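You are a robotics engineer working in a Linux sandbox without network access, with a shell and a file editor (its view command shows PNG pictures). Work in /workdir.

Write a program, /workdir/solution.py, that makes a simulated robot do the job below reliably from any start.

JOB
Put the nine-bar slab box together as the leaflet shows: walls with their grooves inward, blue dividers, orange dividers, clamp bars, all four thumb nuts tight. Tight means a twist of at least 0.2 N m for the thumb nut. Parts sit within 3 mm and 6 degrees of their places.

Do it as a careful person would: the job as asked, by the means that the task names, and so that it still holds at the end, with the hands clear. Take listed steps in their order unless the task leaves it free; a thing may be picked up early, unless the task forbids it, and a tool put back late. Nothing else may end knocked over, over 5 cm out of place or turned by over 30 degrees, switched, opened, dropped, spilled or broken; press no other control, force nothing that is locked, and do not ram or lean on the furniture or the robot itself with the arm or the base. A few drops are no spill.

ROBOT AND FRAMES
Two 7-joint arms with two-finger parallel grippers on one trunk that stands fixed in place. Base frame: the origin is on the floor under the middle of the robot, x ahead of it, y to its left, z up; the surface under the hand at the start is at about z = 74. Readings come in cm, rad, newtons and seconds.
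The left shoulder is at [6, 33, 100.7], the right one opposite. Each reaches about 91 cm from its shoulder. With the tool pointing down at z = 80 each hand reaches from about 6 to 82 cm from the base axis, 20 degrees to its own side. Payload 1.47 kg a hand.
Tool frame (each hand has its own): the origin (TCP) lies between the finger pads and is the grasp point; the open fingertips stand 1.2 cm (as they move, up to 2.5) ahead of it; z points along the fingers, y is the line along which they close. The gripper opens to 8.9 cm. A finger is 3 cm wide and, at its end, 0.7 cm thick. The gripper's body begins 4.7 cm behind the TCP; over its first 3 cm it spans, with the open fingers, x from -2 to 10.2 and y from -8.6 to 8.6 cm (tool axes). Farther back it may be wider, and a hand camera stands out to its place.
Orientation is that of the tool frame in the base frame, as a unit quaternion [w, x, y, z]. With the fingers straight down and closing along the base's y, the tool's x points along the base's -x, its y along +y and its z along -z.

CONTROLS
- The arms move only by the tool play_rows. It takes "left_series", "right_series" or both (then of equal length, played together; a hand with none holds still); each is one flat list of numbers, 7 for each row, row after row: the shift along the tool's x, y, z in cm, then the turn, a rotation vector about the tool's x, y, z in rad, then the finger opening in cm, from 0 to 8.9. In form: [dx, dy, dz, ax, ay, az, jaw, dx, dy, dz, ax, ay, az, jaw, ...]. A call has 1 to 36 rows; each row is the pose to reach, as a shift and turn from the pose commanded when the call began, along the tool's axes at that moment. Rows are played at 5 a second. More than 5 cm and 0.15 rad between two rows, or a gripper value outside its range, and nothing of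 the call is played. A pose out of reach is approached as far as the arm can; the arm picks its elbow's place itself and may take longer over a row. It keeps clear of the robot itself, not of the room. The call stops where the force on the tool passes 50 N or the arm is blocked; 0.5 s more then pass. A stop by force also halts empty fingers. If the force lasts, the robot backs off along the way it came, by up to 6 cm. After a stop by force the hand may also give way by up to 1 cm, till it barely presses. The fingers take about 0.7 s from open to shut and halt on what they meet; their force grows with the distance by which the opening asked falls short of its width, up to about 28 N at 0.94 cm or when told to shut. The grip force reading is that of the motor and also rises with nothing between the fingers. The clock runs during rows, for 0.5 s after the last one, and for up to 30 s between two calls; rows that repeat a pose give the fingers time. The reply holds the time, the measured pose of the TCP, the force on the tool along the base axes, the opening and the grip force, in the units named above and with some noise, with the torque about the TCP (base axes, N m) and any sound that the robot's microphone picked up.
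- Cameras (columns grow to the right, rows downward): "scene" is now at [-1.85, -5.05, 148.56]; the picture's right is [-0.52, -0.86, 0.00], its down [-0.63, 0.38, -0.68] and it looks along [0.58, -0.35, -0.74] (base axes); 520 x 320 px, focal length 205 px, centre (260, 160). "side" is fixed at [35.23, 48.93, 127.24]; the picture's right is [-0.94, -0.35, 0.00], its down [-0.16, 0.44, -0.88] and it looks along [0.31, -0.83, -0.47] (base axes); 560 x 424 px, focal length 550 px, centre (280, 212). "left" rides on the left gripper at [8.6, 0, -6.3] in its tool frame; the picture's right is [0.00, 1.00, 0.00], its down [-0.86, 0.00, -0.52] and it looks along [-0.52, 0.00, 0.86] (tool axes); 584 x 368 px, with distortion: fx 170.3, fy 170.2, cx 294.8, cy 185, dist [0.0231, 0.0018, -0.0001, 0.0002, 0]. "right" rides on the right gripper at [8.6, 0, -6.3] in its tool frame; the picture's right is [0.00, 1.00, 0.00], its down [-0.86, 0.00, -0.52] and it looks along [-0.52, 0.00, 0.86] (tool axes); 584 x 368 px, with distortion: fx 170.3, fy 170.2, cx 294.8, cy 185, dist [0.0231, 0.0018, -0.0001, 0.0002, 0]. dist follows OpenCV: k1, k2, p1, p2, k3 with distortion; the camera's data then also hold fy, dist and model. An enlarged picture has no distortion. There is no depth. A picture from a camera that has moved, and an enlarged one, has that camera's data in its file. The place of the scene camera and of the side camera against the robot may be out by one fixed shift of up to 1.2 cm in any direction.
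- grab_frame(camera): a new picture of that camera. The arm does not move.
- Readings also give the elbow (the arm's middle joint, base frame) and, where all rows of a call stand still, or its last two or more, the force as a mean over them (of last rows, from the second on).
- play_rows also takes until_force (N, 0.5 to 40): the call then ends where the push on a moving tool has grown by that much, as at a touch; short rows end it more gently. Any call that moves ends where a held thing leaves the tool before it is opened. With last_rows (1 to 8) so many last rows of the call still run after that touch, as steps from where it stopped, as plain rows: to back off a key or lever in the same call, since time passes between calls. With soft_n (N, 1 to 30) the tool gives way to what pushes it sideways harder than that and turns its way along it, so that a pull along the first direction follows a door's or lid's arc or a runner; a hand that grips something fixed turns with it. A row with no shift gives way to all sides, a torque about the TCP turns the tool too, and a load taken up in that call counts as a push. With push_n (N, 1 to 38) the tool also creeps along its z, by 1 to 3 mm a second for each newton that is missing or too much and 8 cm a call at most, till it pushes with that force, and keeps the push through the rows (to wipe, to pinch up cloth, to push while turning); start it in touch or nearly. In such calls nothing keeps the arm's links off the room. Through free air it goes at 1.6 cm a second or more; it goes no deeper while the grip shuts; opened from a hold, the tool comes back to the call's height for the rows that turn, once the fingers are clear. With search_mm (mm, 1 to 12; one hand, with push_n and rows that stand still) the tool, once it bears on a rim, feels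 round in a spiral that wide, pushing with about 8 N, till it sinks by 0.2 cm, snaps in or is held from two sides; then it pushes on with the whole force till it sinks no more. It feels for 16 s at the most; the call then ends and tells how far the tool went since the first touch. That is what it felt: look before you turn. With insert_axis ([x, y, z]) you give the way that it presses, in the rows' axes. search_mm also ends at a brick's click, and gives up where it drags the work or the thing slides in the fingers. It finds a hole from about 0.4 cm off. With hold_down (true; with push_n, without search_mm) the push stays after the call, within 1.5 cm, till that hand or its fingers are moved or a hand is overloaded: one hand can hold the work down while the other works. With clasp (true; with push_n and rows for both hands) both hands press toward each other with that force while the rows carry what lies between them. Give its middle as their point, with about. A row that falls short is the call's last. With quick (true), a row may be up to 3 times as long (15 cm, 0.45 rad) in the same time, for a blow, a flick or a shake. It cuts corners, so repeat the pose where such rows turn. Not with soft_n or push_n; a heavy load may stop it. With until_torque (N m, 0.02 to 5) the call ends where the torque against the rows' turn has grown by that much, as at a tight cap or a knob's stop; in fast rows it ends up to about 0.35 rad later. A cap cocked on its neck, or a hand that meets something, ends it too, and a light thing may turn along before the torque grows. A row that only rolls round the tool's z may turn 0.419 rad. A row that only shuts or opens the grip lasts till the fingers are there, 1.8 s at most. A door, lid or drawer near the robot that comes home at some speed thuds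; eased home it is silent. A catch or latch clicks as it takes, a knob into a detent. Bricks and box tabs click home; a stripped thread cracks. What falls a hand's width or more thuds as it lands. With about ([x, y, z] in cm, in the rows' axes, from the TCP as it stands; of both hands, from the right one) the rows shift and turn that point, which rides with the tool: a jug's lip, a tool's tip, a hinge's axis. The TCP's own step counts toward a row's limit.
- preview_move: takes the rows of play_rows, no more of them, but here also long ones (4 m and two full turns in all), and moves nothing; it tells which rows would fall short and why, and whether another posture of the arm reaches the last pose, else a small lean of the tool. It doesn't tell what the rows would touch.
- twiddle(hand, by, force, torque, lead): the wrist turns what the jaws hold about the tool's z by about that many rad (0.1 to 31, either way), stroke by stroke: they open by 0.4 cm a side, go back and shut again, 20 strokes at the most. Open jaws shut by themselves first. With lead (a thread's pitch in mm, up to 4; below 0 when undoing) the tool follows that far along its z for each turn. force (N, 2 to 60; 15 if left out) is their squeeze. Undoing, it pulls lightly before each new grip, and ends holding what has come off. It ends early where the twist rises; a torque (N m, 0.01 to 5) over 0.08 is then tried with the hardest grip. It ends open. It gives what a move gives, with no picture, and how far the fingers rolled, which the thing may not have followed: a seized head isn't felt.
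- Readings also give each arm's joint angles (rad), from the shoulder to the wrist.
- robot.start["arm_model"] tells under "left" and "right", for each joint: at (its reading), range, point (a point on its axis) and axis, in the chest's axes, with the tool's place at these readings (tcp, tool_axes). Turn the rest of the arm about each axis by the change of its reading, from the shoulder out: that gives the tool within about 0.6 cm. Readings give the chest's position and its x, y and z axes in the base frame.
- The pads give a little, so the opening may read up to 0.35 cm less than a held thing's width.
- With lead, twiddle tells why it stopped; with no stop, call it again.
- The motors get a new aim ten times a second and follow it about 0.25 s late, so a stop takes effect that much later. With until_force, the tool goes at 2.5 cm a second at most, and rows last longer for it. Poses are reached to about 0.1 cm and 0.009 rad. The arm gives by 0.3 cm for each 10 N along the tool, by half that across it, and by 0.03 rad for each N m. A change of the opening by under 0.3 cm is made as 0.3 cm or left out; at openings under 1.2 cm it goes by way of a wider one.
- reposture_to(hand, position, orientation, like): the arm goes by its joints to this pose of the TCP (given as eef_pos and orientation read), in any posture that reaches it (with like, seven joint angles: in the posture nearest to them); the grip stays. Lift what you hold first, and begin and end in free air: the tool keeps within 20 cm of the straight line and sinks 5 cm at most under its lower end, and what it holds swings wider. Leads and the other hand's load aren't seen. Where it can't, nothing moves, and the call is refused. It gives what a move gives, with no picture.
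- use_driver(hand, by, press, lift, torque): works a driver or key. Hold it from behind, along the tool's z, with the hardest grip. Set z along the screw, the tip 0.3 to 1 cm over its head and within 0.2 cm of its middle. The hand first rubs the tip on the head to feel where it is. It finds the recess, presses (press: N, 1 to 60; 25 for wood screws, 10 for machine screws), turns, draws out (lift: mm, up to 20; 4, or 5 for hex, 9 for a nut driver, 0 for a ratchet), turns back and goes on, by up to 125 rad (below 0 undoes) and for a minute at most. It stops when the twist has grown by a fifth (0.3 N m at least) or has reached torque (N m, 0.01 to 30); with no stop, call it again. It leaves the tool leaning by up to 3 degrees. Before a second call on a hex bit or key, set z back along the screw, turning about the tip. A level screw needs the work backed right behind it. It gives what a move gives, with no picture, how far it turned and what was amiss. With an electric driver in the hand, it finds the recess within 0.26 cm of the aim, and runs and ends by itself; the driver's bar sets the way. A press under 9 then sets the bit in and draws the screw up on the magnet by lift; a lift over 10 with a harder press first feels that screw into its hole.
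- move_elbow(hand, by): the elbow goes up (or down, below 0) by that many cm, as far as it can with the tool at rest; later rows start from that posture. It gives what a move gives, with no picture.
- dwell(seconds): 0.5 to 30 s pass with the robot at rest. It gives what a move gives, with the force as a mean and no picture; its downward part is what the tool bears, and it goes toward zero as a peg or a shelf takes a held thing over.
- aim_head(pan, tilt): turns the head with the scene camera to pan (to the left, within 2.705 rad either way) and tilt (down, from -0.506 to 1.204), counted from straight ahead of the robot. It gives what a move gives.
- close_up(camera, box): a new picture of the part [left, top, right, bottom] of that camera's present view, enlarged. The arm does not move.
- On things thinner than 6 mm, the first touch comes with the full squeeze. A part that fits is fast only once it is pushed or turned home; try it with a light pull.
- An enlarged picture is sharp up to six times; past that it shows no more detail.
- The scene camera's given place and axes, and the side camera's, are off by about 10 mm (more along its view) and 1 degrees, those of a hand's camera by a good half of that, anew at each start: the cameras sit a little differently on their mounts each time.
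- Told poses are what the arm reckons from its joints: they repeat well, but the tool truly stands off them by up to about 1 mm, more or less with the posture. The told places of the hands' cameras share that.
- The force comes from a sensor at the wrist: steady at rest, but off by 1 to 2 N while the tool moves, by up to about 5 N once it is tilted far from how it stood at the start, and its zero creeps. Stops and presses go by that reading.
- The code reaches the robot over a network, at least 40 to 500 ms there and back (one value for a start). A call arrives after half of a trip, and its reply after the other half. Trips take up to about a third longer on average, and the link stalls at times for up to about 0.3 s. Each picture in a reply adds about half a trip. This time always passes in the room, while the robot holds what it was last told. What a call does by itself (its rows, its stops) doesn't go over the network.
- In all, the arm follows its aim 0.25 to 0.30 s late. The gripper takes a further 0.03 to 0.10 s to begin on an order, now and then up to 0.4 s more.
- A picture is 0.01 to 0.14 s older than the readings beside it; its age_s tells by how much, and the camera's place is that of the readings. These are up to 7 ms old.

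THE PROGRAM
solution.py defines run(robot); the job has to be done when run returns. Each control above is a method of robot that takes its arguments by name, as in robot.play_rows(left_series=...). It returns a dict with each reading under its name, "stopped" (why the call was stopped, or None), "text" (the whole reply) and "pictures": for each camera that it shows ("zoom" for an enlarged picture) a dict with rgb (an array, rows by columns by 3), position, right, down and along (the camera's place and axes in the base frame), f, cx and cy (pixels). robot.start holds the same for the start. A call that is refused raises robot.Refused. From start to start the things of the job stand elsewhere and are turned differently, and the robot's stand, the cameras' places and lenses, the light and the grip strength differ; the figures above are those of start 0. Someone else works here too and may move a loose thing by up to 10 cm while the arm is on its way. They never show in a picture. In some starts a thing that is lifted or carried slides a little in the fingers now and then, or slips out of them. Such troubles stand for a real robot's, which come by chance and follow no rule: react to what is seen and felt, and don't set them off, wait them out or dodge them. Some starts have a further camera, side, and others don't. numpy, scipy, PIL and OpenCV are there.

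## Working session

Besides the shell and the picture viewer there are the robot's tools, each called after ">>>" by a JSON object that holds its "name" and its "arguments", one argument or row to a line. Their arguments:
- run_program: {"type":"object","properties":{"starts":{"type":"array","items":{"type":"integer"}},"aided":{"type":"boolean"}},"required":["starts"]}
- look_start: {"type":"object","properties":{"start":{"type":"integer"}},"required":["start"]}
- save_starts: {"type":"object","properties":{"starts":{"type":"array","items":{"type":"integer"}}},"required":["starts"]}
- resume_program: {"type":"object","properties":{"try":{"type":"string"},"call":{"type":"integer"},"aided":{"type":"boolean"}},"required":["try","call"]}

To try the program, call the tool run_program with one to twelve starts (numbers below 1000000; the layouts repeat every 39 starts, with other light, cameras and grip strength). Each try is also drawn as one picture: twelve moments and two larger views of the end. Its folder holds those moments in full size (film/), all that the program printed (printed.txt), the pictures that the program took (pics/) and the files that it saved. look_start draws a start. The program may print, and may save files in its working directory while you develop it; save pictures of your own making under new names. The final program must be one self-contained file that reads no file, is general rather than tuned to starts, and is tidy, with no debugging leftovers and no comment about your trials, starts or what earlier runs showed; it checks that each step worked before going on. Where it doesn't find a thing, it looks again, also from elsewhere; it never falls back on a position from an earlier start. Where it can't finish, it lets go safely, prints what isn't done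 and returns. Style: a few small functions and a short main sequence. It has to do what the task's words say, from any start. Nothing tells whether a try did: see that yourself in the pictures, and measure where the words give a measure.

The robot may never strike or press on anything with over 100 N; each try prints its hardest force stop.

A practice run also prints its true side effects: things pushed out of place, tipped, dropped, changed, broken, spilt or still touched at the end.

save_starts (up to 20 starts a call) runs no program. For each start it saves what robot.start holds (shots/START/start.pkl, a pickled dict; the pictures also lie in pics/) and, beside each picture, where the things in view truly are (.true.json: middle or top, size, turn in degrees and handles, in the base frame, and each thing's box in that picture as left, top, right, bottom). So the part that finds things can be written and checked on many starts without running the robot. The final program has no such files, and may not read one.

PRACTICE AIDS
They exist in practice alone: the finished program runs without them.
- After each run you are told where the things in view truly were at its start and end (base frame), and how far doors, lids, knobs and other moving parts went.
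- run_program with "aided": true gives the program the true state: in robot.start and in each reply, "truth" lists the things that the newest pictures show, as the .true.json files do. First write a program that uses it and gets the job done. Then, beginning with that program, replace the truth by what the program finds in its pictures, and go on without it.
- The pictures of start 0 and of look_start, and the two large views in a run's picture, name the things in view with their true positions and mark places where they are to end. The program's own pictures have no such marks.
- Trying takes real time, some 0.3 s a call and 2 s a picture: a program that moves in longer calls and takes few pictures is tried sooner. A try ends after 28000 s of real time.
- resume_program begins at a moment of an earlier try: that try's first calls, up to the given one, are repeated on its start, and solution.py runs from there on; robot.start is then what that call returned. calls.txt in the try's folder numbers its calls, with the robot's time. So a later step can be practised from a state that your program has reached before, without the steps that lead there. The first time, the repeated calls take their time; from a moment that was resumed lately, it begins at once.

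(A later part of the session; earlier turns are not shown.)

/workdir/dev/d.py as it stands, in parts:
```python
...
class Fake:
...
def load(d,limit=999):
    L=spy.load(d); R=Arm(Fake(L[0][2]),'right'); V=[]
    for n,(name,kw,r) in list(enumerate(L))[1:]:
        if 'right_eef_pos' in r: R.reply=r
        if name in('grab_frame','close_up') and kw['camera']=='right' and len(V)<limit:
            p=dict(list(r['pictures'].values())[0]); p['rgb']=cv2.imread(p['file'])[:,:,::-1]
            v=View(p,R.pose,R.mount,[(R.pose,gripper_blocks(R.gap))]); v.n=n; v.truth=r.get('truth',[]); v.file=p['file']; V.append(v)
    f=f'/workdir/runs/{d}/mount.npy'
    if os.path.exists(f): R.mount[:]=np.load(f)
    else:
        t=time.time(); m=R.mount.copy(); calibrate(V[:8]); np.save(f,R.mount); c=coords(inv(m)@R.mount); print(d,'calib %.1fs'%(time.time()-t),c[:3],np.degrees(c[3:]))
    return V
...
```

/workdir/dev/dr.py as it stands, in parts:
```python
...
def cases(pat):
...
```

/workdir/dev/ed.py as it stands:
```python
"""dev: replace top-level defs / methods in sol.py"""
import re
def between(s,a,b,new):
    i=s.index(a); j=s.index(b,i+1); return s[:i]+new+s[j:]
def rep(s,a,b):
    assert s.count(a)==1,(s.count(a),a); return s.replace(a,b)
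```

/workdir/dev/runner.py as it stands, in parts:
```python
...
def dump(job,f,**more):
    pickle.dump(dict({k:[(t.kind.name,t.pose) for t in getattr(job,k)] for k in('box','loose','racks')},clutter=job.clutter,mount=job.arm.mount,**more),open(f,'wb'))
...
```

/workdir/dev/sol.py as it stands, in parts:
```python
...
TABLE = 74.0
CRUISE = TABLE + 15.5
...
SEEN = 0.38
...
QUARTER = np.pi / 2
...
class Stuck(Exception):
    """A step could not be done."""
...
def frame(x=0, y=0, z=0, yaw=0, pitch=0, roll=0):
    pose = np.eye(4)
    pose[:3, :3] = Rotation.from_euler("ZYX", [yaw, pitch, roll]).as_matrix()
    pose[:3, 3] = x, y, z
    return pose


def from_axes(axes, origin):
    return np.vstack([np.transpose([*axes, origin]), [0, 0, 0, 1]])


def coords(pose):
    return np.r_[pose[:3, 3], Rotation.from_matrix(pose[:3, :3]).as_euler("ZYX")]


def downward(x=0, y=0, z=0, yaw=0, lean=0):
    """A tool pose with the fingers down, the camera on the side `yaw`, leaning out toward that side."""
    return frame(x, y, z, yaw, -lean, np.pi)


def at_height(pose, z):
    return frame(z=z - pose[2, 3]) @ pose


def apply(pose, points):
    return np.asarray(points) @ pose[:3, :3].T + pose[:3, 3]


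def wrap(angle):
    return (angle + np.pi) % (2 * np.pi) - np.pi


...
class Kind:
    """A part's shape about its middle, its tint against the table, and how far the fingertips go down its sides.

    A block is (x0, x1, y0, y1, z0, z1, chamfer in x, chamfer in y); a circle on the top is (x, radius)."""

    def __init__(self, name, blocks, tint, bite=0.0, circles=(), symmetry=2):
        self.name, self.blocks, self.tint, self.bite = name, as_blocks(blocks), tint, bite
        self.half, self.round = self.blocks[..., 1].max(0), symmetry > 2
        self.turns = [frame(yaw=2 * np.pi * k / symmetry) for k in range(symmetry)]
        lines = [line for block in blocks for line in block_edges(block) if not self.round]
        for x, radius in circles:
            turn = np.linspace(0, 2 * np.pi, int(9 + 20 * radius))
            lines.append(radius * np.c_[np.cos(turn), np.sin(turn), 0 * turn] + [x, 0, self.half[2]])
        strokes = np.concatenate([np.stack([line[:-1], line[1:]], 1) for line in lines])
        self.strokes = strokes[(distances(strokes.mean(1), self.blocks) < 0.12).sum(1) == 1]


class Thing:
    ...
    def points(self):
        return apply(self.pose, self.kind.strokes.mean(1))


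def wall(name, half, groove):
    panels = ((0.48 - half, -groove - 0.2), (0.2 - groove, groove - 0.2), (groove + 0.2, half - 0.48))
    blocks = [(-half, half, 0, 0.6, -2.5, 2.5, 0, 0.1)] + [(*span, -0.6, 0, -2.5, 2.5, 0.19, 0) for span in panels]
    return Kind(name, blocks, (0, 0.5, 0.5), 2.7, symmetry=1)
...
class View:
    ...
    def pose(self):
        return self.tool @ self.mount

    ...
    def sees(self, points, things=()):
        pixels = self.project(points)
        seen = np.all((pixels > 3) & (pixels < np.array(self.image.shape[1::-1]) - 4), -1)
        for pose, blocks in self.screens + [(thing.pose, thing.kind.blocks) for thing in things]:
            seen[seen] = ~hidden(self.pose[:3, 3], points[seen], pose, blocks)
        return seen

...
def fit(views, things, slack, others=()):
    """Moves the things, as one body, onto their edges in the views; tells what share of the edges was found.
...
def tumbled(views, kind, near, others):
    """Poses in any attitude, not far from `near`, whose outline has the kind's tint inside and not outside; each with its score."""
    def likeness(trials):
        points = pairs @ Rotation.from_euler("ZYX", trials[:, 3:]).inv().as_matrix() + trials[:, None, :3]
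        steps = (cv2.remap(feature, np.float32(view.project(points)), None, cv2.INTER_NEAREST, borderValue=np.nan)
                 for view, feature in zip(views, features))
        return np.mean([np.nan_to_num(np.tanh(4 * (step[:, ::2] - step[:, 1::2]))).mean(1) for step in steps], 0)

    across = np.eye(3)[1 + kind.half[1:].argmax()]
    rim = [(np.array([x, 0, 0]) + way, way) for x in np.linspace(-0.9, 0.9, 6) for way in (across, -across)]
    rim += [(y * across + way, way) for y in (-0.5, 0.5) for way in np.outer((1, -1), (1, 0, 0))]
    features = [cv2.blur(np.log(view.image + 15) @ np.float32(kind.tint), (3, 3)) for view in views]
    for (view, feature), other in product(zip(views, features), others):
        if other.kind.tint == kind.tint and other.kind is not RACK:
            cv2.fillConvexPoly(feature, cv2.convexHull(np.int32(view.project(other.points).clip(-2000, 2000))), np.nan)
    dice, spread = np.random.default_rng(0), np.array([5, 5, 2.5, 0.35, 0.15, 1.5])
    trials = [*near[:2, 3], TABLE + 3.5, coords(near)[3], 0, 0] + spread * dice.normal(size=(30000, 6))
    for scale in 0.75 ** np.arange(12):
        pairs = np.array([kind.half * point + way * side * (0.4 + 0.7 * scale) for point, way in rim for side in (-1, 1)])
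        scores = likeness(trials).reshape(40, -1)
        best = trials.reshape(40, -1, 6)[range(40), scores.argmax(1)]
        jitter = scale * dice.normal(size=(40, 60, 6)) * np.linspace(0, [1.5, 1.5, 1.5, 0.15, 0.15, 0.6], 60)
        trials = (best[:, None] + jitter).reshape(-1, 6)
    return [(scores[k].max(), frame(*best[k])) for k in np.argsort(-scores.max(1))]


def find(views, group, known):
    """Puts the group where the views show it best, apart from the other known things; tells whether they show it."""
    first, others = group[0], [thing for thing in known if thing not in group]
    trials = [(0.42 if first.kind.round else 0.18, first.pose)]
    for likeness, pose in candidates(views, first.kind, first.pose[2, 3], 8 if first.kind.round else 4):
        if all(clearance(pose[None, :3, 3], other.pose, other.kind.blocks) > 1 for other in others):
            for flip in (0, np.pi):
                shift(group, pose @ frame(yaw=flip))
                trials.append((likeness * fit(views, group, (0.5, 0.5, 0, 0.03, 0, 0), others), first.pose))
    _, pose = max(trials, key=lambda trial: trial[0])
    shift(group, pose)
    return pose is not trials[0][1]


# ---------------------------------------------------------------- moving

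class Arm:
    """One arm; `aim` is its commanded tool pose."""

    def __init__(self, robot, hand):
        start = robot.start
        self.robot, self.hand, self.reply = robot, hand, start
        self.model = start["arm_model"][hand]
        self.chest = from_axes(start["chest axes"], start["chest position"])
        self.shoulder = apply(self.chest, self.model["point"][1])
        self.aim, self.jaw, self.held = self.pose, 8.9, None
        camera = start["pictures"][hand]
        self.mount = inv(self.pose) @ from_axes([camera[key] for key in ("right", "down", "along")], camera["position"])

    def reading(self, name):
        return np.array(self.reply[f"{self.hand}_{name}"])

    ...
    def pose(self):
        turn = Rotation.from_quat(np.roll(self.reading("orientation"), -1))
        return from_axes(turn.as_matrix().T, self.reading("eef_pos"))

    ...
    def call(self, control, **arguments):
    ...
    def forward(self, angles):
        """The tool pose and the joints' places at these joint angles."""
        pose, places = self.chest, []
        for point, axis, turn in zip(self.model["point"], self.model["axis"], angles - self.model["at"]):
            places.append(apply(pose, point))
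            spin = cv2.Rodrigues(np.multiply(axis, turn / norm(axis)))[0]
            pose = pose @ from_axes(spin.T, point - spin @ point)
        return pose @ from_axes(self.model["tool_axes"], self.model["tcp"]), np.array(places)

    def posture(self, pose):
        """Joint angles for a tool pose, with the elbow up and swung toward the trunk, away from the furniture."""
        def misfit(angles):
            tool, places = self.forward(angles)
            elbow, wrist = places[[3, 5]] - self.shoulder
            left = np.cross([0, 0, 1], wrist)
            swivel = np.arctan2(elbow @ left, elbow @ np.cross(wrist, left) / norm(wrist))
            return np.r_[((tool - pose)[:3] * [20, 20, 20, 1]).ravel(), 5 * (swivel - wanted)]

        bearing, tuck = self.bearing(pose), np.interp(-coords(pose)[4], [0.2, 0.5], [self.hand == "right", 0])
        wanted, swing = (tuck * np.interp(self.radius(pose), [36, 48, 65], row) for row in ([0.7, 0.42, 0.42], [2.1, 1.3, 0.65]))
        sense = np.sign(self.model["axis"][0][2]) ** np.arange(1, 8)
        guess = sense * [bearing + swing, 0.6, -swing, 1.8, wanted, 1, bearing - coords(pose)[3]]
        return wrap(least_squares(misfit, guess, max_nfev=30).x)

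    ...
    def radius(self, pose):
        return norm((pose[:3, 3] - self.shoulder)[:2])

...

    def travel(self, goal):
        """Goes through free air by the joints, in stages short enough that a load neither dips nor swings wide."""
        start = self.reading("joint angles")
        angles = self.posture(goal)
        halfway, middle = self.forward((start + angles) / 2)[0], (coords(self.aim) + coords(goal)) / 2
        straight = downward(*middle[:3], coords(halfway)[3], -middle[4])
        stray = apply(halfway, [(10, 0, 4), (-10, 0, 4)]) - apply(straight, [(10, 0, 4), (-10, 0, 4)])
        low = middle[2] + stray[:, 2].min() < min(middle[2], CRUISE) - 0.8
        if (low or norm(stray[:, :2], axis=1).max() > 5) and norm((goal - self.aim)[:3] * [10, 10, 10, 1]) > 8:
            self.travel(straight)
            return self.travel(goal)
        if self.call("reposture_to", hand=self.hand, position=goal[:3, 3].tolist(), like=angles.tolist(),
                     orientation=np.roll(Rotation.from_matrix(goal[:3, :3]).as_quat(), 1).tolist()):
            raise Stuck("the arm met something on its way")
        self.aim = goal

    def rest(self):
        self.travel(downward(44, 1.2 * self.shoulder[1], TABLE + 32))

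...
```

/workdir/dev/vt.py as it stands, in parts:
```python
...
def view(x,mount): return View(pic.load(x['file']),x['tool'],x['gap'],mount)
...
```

View /workdir/pics/m1.png

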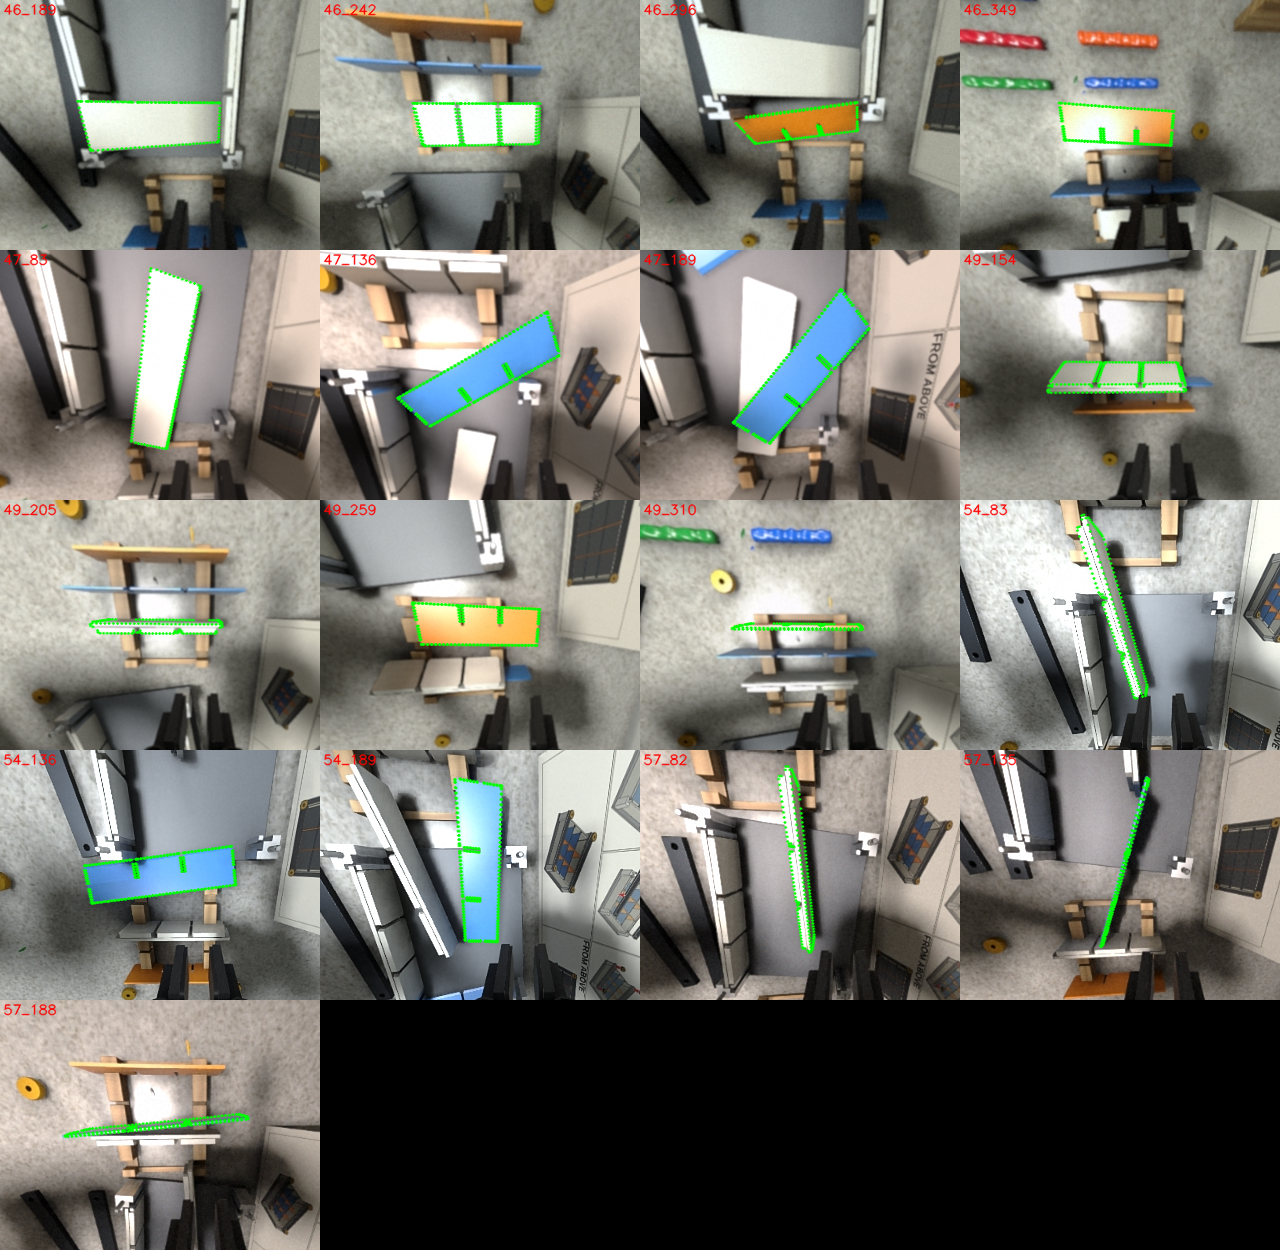

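```bash
cd /workdir/runs && for d in 020_start*; do grep -n -B3 "raised Dropped\|left the\|slipped\|no longer" $d/log.txt | sed -E 's/ +/ /g' | cut -c1-260 | head -8 | sed "s/^/$d /"; done | head -50
```

```text
020_start41 436- #lower -> -0.01 [ 68.95 -9.75 79.2 -0.31 0. 180. ] 4.70
020_start41 437-305 play_ t=408.3 p=[68.93,-9.84,79.18] a=-0.3,0.0,-0.3 F=[0.1,-1.6,0.6] T=[-0.05,-0.06,0.09] g=0.32 rt=621
020_start41 438- #grasp -> [ 0.01 0. 2.13 0. 0. 180. ]
020_start41 439:306 play_ t=409.9 p=[68.93,-9.84,86.89] a=-0.5,-0.1,-0.2 F=[-0.3,0.1,0.1] T=[-0.03,-0.04,0.0] g=0.0 stopped in row 5 (right hand): the held thing left the tool; the commanded pose is now the measured one rt=623
020_start44 352- #lower -> 0.03 [ 68.89 -53.43 79.2 -0.04 0. 180. ] 4.70
020_start44 353-247 play_ t=438.5 p=[68.88,-53.4,79.23] a=0.1,-0.1,-0.2 F=[-0.5,0.3,0.6] T=[-0.01,-0.02,0.0] g=0.28 rt=587
020_start44 354- #grasp -> [ 0.02 0. 2.18 180. 0. -180. ]
020_start44 355:248 play_ t=440.3 p=[68.91,-53.39,87.32] a=0.1,-0.1,-0.2 F=[-0.4,0.1,0.0] T=[0.0,-0.06,0.0] g=0.0 stopped in row 5 (right hand): the held thing left the tool; the commanded pose is now the measured one rt=589
020_start44 --
020_start44 649- #lower -> 0.00 [ 39.93 -36.93 76.68 -51.43 0. 180. ] 2.75
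020_start44 650-453 play_ t=766.4 p=[39.93,-36.91,76.69] a=-51.3,-0.0,-0.3 F=[-0.2,0.4,0.6] T=[-0.03,0.02,0.01] g=2.2 rt=1005
020_start44 651- #grasp -> [ 0.02 0. 2.16 180. -0. 180. ]
020_start46 50-36 play_ t=78.8 p=[54.1,-33.68,79.41] a=84.6,0.2,0.2 F=[-0.4,-0.3,0.2] T=[0.04,-0.08,0.0] g=3.6 rt=220
020_start46 51-37 play_ t=80.9 p=[54.23,-33.61,77.38] a=84.6,0.1,-0.2 F=[-1.1,0.3,1.9] T=[-0.03,-0.03,-0.02] g=3.6 stopped in row 6 (right hand): the force on the tool changed by as much as was asked; the commanded pose now l rt=222
020_start46 52- #lower -> 0.73 [ 54.11 -33.64 76.65 84.48 0. 180. ] 2.75
020_start46 53:#grasp raised Dropped()
020_start46 54:#set_aside raised Dropped()
020_start46 --
020_start46 463- #lower -> -0.06 [ 68.82 -3.22 79.2 0.15 0. 180. ] 4.70
020_start46 464-330 play_ t=464.2 p=[68.85,-3.26,79.14] a=0.2,-0.1,-0.1 F=[-0.3,-0.3,0.4] T=[0.06,-0.1,-0.01] g=0.28 rt=645
020_start48 997-741 play_ t=1239.9 p=[41.41,-46.19,76.7] a=-14.3,0.1,0.0 F=[-0.3,0.5,-0.3] T=[-0.05,-0.03,0.0] g=2.55 rt=1949
020_start48 998- #grasp -> [ 0.04 0. 2.1 -15. -0. 180. ]
020_start48 999-742 play_ t=1242.1 p=[41.44,-46.22,89.51] a=-14.3,0.1,0.1 F=[-0.4,0.7,-1.0] T=[-0.09,-0.06,-0.02] g=2.55 rt=1952
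020_start48 1000:743 repos t=1243.9 p=[53.6,-36.23,89.11] a=-6.5,-0.8,-0.3 F=[-0.1,3.0,-1.1] T=[-0.29,0.0,0.0] g=0.0 heard: thud | stopped (right hand): the held thing left the tool; the commanded pose is now the measured one rt=1953
020_start48 --
020_start48 1463- #lower -> -0.00 [ 52.92 -42.06 76.65 31.07 0. 180. ] 2.95
020_start48 1464-1126 play_ t=1872.9 p=[52.9,-42.05,76.66] a=30.9,0.1,-0.0 F=[-0.6,-0.1,-0.8] T=[0.04,-0.09,0.0] g=2.52 rt=3103
020_start48 1465- #grasp -> [ 0.01 0. 2.06 -150. -0. 180. ]
020_start49 190-134 play_ t=202.4 p=[68.87,-7.46,79.28] a=0.1,0.1,-0.1 F=[0.2,0.4,0.1] T=[-0.05,-0.03,0.0] g=1.19 rt=309
020_start49 191- #grasp -> [ 0.01 0. 2.18 0. 0. 180. ]
020_start49 192-135 play_ t=204.2 p=[68.88,-7.51,89.43] a=0.1,-0.0,-0.2 F=[0.0,0.3,-1.5] T=[-0.04,0.01,-0.01] g=1.19 rt=312
020_start49 193:136 repos t=205.6 p=[64.69,-17.86,92.75] a=6.5,-0.1,0.0 F=[-2.5,2.3,-2.5] T=[-0.23,-0.23,-0.01] g=0.0 heard: thud | stopped (right hand): the held thing left the tool; the commanded pose is now the measured one rt=314
020_start66 602-420 play_ t=672.6 p=[36.96,-36.96,76.69] a=82.9,-0.1,0.1 F=[-0.2,-0.2,0.6] T=[0.04,-0.03,0.01] g=3.59 rt=912
020_start66 603- #lower -> 0.07 [ 36.97 -36.94 76.62 82.69 0. 180. ] 2.75
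020_start66 604-421 play_ t=674.0 p=[36.97,-36.95,76.7] a=82.9,-0.1,0.1 F=[-0.1,-0.2,0.7] T=[0.04,-0.01,0.01] g=0.0 rt=914
020_start66 605:#grasp raised Dropped()
```

```bash
cd /workdir/dev && cat > t12.py <<'E'
from d import *
L=spy.load('020_start46'); R=Arm(Fake(L[0][2]),'right'); A=Arm(Fake(L[0][2]),'left')
print(np.array(A.model['range']).T); print(np.array(A.model['axis'])); print(A.reading('joint angles'))
import collections
C=collections.Counter()
for d in sorted(os.listdir('../runs')):
    if d.startswith('020'):
        L=spy.load(d)
        for n,(name,kw,r) in enumerate(L):
            if r.get('stopped'):
                import re
                C[name,re.sub(r'[-\d.]+','#',r['stopped'])[:150]]+=1
        g=[(n,name,r) for n,(name,kw,r) in enumerate(L) if 'right_finger_gap' in r]
        for (n0,_,a),(n,name,b) in zip(g,g[1:]):
            if a['right_finger_force']>15 and a['right_finger_gap']>0.12 and b['right_finger_gap']<0.12: print(d,n,name,a['right_eef_pos'],b['right_eef_pos'],L[n][1].get('position'),b['stopped'],[x for x in b['text'].split('\n') if 'sound' in x or 'thud' in x])
for k,v in C.items(): print(v,k)
E
python t12.py
```

```text
[[-3.05 -2.02 -3.05 -0.05 -3.05 -1.66 -3.05]
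 [ 3.05  2.06  3.05  3.16  3.05  3.11  3.05]]
[[ 0.    0.   -1.  ]
 [ 0.25  0.97  0.  ]
 [-0.2   0.05 -0.98]
 [ 0.61  0.79 -0.08]
 [-0.75  0.61  0.24]
 [ 0.63  0.77  0.  ]
 [-0.   -0.    1.  ]]
[ 0.26  0.2   0.41  1.62 -0.09  1.33 -2.46]
020_start41 306 play_rows [68.93, -9.84, 79.18] [68.93, -9.84, 86.89] None stopped in row 5 (right hand): the held thing left the tool; the commanded pose is now the measured one []
020_start44 248 play_rows [68.88, -53.4, 79.23] [68.91, -53.39, 87.32] None stopped in row 5 (right hand): the held thing left the tool; the commanded pose is now the measured one []
020_start44 454 play_rows [39.93, -36.91, 76.69] [39.96, -36.89, 84.14] None stopped in row 5 (right hand): the held thing left the tool; the commanded pose is now the measured one []
020_start46 331 play_rows [68.85, -3.26, 79.14] [68.83, -3.2, 88.15] None stopped in row 6 (right hand): the held thing left the tool; the commanded pose is now the measured one []
020_start46 346 reposture_to [67.62, -3.31, 89.51] [67.51, -11.37, 91.53] [59.980338707643995, -31.21008924096097, 92.99999998975852] stopped (right hand): the held thing left the tool; the commanded pose is now the measured one ['heard: thud']
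020_start48 743 reposture_to [41.44, -46.22, 89.51] [53.6, -36.23, 89.11] [61.877492020332575, -24.33990030674993, 92.99999997927613] stopped (right hand): the held thing left the tool; the commanded pose is now the measured one ['heard: thud']
020_start48 1127 play_rows [52.9, -42.05, 76.66] [52.94, -41.94, 83.64] None stopped in row 4 (right hand): the held thing left the tool; the commanded pose is now the measured one []
020_start49 136 reposture_to [68.88, -7.51, 89.43] [64.69, -17.86, 92.75] [60.18629840016641, -25.60912931607217, 93.0000000052979] stopped (right hand): the held thing left the tool; the commanded pose is now the measured one ['heard: thud']
211 ('play_rows', "stopped in row # (right hand): the force on the tool changed by as much as was asked; the commanded pose now lies on the row's line, as far along as t")
5 ('play_rows', 'stopped in row # (right hand): the held thing left the tool; the commanded pose is now the measured one')
46 ('play_rows', 'stopped in row # (right hand): it sank and bears again, or is held from two sides; the commanded pose is now the measured one')
70 ('play_rows', 'stopped in row # (right hand): the torque grew by the amount asked; the commanded pose is now the measured one')
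3 ('reposture_to', 'stopped (right hand): the held thing left the tool; the commanded pose is now the measured one')
2 ('reposture_to', 'stopped (right hand): the arm was blocked (upper arm on something outside); the commanded pose is now the measured one')
```

```bash
cd /workdir/dev && cat > t12.py <<'E'
from d import *
for d in sorted(os.listdir('../runs')):
    if d[:3] in('020','018','019','022'):
        L=spy.load(d); R=Arm(Fake(L[0][2]),'right'); out=[]
        for n,(name,kw,r) in enumerate(L):
            if 'right_eef_pos' in r:
                R.reply=r; out.append((R.radius(R.pose@frame(z=-24.7)),n,r['right_elbow'],r['right_eef_pos'],'BLOCKED'*('blocked' in (r['stopped'] or ''))))
        print(d,min(out),[o for o in out if o[-1]])
A=Arm(Fake(L[0][2]),'left')
for roll in np.arange(4)*QUARTER:
    g=from_axes([(0,0,-1),(1,0,0),(0,-1,0)],(46,2,96))@frame(yaw=roll); print(np.linalg.det(g),g[:3,0])
    a=A.posture(g); p,pl=A.forward(a); print(a,norm(p-g),pl[3],pl[5])
print(A.posture(downward(44, 1.2 * 33, TABLE + 32)))
E
python t12.py
```

```text
018_start39 (np.float64(26.769894468344564), 358, [-2.99, -17.51, 124.51], [33.41, -43.55, 92.43], '') []
018_start40 (np.float64(33.79111029309946), 378, [3.5, -19.7, 127.21], [41.6, -42.03, 92.35], '') []
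018_start60 (np.float64(33.812154871100304), 553, [2.89, -20.09, 127.33], [43.03, -38.79, 92.38], '') []
018_start64 (np.float64(24.097947378980585), 432, [-5.9, -16.59, 122.49], [30.5, -43.29, 92.46], '') [(np.float64(33.26751578057804), 439, [8.71, -39.4, 129.61], [36.55, -45.53, 76.98], 'BLOCKED')]
019_start64 (np.float64(23.37118445989054), 69, [-4.8, -12.31, 119.2], [28.97, -37.99, 89.48], '') []
020_start41 (np.float64(22.397095948859633), 0, [-5.21, -14.99, 121.6], [26.65, -41.49, 106.18], '') []
020_start42 (np.float64(30.08667775280907), 536, [2.78, -13.51, 122.9], [38.98, -40.68, 92.39], '') []
020_start43 (np.float64(25.684209404763237), 406, [-12.69, -21.6, 120.8], [30.75, -19.41, 92.35], '') []
020_start44 (np.float64(24.5626366431977), 460, [-7.51, -14.7, 119.99], [32.94, -36.24, 92.38], '') []
020_start45 (np.float64(32.160165552597604), 470, [11.1, -14.89, 123.8], [36.57, -51.65, 92.41], '') []
020_start46 (np.float64(31.79342344579815), 0, [0.28, -18.51, 126.1], [37.35, -38.07, 108.73], '') []
020_start47 (np.float64(35.3613075249321), 1, [3.4, -22.31, 128.42], [39.61, -44.03, 109.61], '') []
020_start48 (np.float64(24.513312319356896), 432, [-5.81, -13.99, 120.3], [33.01, -33.66, 92.4], '') []
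020_start49 (np.float64(19.898452978410536), 205, [9.01, -8.0, 116.62], [16.44, -53.66, 92.45], '') [(np.float64(33.13231970641132), 379, [6.61, -42.5, 128.9], [18.99, -12.14, 91.92], 'BLOCKED'), (np.float64(34.14526386418354), 385, [6.9, -41.12, 129.28], [19.23, -11.16, 91.81], 'BLOCKED')]
020_start50 (np.float64(30.18096619473491), 393, [-6.21, -19.19, 124.0], [35.09, -28.98, 92.39], '') []
020_start51 (np.float64(24.910958039267705), 429, [-14.59, -24.5, 120.4], [28.29, -17.01, 92.41], '') []
020_start66 (np.float64(22.24263411988005), 457, [-15.28, -20.79, 117.51], [26.9, -29.59, 92.36], '') []
022_start46 (np.float64(31.79342344579815), 0, [0.28, -18.51, 126.1], [37.35, -38.07, 108.73], '') []
022_start47 (np.float64(35.36441688865795), 0, [3.4, -22.31, 128.42], [39.61, -44.04, 109.61], '') []
022_start48 (np.float64(35.58223225150441), 0, [5.0, -19.52, 127.21], [40.63, -41.23, 110.56], '') []
022_start49 (np.float64(36.02506072166985), 1, [2.71, -21.41, 127.9], [41.5, -39.08, 101.84], '') []
022_start52 (np.float64(39.01099102547866), 2, [2.01, -17.21, 125.59], [43.94, -24.02, 104.03], '') []
022_start53 (np.float64(29.44136355537902), 0, [0.21, -17.4, 125.3], [34.57, -40.08, 110.71], '') []
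022_start54 (np.float64(38.98290066152015), 4, [1.7, -18.29, 126.2], [43.98, -23.95, 104.04], '') []
022_start55 (np.float64(38.99614014713599), 3, [1.31, -22.92, 128.3], [44.02, -24.14, 104.02], '') []
022_start56 (np.float64(34.87253860459591), 0, [5.3, -21.0, 127.88], [37.8, -47.51, 110.73], '') []
022_start57 (np.float64(38.927052514419664), 2, [1.39, -20.49, 127.3], [43.97, -24.09, 104.02], '') []
1.0 [ 0.  0. -1.]
[0.17 0.25 0.   2.35 1.72 1.48 0.54] 1.686712768389785e-07 [ 18.1   30.88 127.8 ] [ 42.11  26.68 102.52]
1.0 [ 1.  0. -0.]
[-2.97 -0.25  3.14  2.35  1.72  1.48 -1.03] 1.866815466108186e-07 [ 18.1   30.89 127.8 ] [ 42.12  26.68 102.53]
1.0 [0. 0. 1.]
[ 0.17  0.25  0.    2.35  1.72  1.48 -2.6 ] 1.686712759587162e-07 [ 18.09  30.89 127.81] [ 42.11  26.68 102.53]
1.0 [-1.  0.  0.]
[0.17 0.25 0.   2.35 1.72 1.48 2.11] 1.8668156382100882e-07 [ 18.09  30.89 127.81] [ 42.11  26.68 102.53]
[-0.17 -0.32 -0.    2.1  -0.    1.36 -0.17]
```

```bash
cd /workdir/dev && cat > e1.py <<'E'
from ed import *
s=open('sol.py').read()
s=rep(s,'''        for x, radius in circles:
            turn = np.linspace(0, 2 * np.pi, int(9 + 20 * radius))
            lines.append(radius * np.c_[np.cos(turn), np.sin(turn), 0 * turn] + [x, 0, self.half[2]])
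''','''        for (x, radius), z in product(circles, self.blocks[0, 2]):
            turn = np.linspace(0, 2 * np.pi, int(9 + 20 * radius))
            lines.append(radius * np.c_[np.cos(turn), np.sin(turn), 0 * turn] + [x, 0, z])
''')
s=rep(s,'a circle on the top is (x, radius)','a circle on the top and bottom is (x, radius)')
s=rep(s,'''        return apply(self.pose, self.kind.strokes.mean(1))
''','''        return apply(self.pose, self.kind.strokes.mean(1))

    @property
    def askew(self):
        return self.pose[2, 2] < 1 - 1e-9
''')
s=rep(s,'''    return pose is not trials[0][1]
''','''    return pose is not trials[0][1]


def find_fallen(views, thing, near, known):
    """Puts the thing where the views show it best, in any attitude; tells whether they show it."""
    def verdict(likeness, pose):
        trial = Thing(thing.kind, pose)
        share = fit(views, [trial], (0.5, 0.3, 0.3, 0.03, 0.03, 0.2), others) + 0.03 * pose[2, 2]
        edges = sum(view.sees(trial.points, [trial]).sum() for view in views)
        return (likeness + 0.3) * (share - 0.3) * np.sqrt(edges), share, trial.pose

    others = [other for other in known if other is not thing]
    guesses = [(likeness, pose @ frame(roll=roll)) for likeness, pose in tumbled(views, thing.kind, near, others) for roll in (0, np.pi)]
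    _, share, pose = max((verdict(*guess) for guess in guesses + [(0.3, thing.pose)]), key=lambda result: result[0])
    as_before = not thing.askew and pose[2, 2] > 0.997 and abs(pose[2, 3] - thing.pose[2, 3]) < 0.35
    thing.pose = frame(*pose[:2, 3], thing.pose[2, 3], coords(pose)[3]) if as_before else pose
    return share > SEEN + 0.1
''')
s=rep(s,'''    return [(scores[k].max(), frame(*best[k])) for k in np.argsort(-scores.max(1))]''','''    return [(score, frame(*place)) for score, place in zip(scores.max(1), best)]''')
s=rep(s,'''        return wrap(least_squares(misfit, guess, max_nfev=30).x)''','''        return wrap(least_squares(misfit, guess, bounds=guess + np.outer((-1, 1), (2, 9, 2, 9, 9, 9, 9)), max_nfev=30).x)''')
s=between(s,'    def travel(self, goal):','    def rest(self):','''    def swing(self, goal):
        """Goes through free air by the joints."""
        if self.call("reposture_to", hand=self.hand, position=goal[:3, 3].tolist(), like=self.posture(goal).tolist(),
                     orientation=np.roll(Rotation.from_matrix(goal[:3, :3]).as_quat(), 1).tolist()):
            raise Stuck("the arm met something on its way")
        self.aim = goal

    def travel(self, goal):
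        """Swings to the goal in stages short enough that a load neither dips nor strays."""
        halfway = self.forward((self.reading("joint angles") + self.posture(goal)) / 2)[0]
        middle = (coords(self.aim @ downward()) + coords(goal @ downward())) / 2
        straight = frame(*middle[:3], coords(halfway)[3], *middle[4:]) @ downward()
        stray = apply(halfway, [(10, 0, 4), (-10, 0, 4)]) - apply(straight, [(10, 0, 4), (-10, 0, 4)])
        low = middle[2] + stray[:, 2].min() < min(middle[2], CRUISE) - 0.8
        if (low or norm(stray[:, :2], axis=1).max() > 5) and norm((goal - self.aim)[:3] * [10, 10, 10, 1]) > 8:
            self.travel(straight)
            return self.travel(goal)
        self.swing(goal)

''')
open('sol.py','w').write(s)
E
python e1.py && cat > t12.py <<'E'
from d import *
import sol_023
for d in ['020_start46','020_start51','020_start66']:
    L=spy.load(d); R={h:(Arm(Fake(L[0][2]),h),sol_023.Arm(Fake(L[0][2]),h)) for h in('left','right')}; out=[]; t=time.time()
    for n,(name,kw,r) in enumerate(L):
        if name=='reposture_to':
            g=from_axes(Rotation.from_quat(np.roll(kw['orientation'],-1)).as_matrix().T,kw['position']); a,b=R[kw['hand']]
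            out.append(abs(a.posture(g)-b.posture(g)).max())
    print(d,len(out),np.sort(out)[-5:],time.time()-t)
A=R['left'][0]
for roll in np.arange(12)*QUARTER/3:
    g=from_axes([(0,0,-1),(1,0,0),(0,-1,0)],(46,2,96))@frame(yaw=roll)
    a=A.posture(g); p,pl=A.forward(a); print(a,norm(p-g),pl[3],pl[5])
E
python t12.py
cat > t11.py <<'E'
from dr import *
import sys
def e(p,t): return np.r_[p[:3,3]-t['centre'],np.degrees(wrap(coords(p)[3]-np.radians(t['yaw']))),np.degrees(np.arccos(p[2,2]))-t['tilt']].round(1)
P={}
for c in cases(sys.argv[1]):
    t0=time.time(); t=Thing(c['kind'],at_height(frame(*coords(c['at'])[:4]),77.1)); r=find_fallen(c['views'][:8],t,c['at'],c['known']); P[c['name']]=t.pose
    print(c['name'],c['kind'].name[:6],'%.0fs'%(time.time()-t0),r,t.askew,c['true']['tilt'],e(t.pose,c['true']),flush=True)
pickle.dump(P,open('fallen.pkl','wb'))
E
python t11.py '022_*'
```

```text
020_start46 131 [0. 0. 0. 0. 0.] 3.543950319290161
020_start51 148 [0. 0. 0. 0. 0.] 3.7921791076660156
020_start66 156 [0. 0. 0. 0. 0.] 3.903442859649658
[ 0.17  0.25 -0.    2.35  1.72  1.48  0.54] 1.3152180010760524e-06 [ 18.1   30.89 127.81] [ 42.1   26.68 102.51]
[ 0.17  0.25 -0.    2.35  1.72  1.48  0.01] 1.315218102922851e-06 [ 18.1   30.88 127.8 ] [ 42.1   26.68 102.51]
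[ 0.17  0.25 -0.    2.35  1.72  1.48 -0.51] 1.3152180015304964e-06 [ 18.11  30.88 127.8 ] [ 42.11  26.68 102.51]
[ 0.17  0.25 -0.    2.35  1.72  1.48 -1.03] 1.315218001689438e-06 [ 18.11  30.89 127.8 ] [ 42.11  26.68 102.52]
[ 0.17  0.25 -0.    2.35  1.72  1.48 -1.56] 1.31521800115839e-06 [ 18.1   30.89 127.81] [ 42.11  26.68 102.52]
[ 0.17  0.25 -0.    2.35  1.72  1.48 -2.08] 1.3152180011761175e-06 [ 18.1   30.89 127.81] [ 42.11  26.68 102.53]
[ 0.17  0.25 -0.    2.35  1.72  1.48 -2.6 ] 1.3152180019741795e-06 [ 18.09  30.89 127.81] [ 42.1   26.68 102.53]
[ 0.17  0.25 -0.    2.35  1.72  1.48 -3.13] 1.315218089125189e-06 [ 18.09  30.89 127.81] [ 42.1   26.68 102.53]
[ 0.17  0.25 -0.    2.35  1.72  1.48  2.63] 1.315218001397997e-06 [ 18.09  30.89 127.81] [ 42.1   26.68 102.53]
[ 0.17  0.25 -0.    2.35  1.72  1.48  2.11] 1.3152180015319772e-06 [ 18.09  30.89 127.81] [ 42.09  26.68 102.53]
[ 0.17  0.25 -0.    2.35  1.72  1.48  1.59] 1.315218001320906e-06 [ 18.09  30.89 127.81] [ 42.09  26.68 102.52]
[ 0.17  0.25 -0.    2.35  1.72  1.48  1.06] 1.315218006922282e-06 [ 18.1   30.89 127.81] [ 42.1   26.68 102.52]
46_189 short  14s True True 90 [-0.1  0.2 -0.2  0.2 -3.3]
46_242 short  13s True True 90 [-0.1  0.2 -0.1 -0.4 -2.8]
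46_296 orange 13s True True 46 [-0.   0.2 -0.1  0.7  4.2]
46_349 orange 11s True True 90 [-0.2  0.   0.  -0.1  0. ]
47_83 long w 14s True True 90 [ 0.  -0.   0.   0.2  1.8]
47_136 blue d 16s True True 107 [ 0.1 -0.1  0.   0.3 -2.5]
47_189 blue d 16s True True 99 [-0.  -0.1 -0.1  0.4 -2.9]
49_154 short  13s True True 22 [ 0.1 -0.1 -0.1  0.1  0.7]
49_205 short  11s True False 0 [ 0.  -0.2  0.  -0.2  nan]
49_259 orange 16s True True 90 [ 0.  -0.1  0.2 -0.2 -0.7]
49_310 orange 12s True False 0 [ 0.1 -0.2  0.  -0.3  0. ]
54_83 long w 13s True True 0 [0.  0.1 0.1 0.1 1.7]
54_136 blue d 16s True True 107 [ 0.   0.   0.1 -0.1 -1.9]
54_189 blue d 16s True True 90 [-0.1  0.   0.2 -0.3  2.5]
57_82 long w 14s True True 0 [-0.   0.1 -0.1  0.5  0. ]
57_135 blue d 17s True True 7 [ 0.1 -0.  -0.2 -0.4  0.3]
57_188 blue d 16s True True 0 [-0.1  0.  -0.   0.6  1.3]
```

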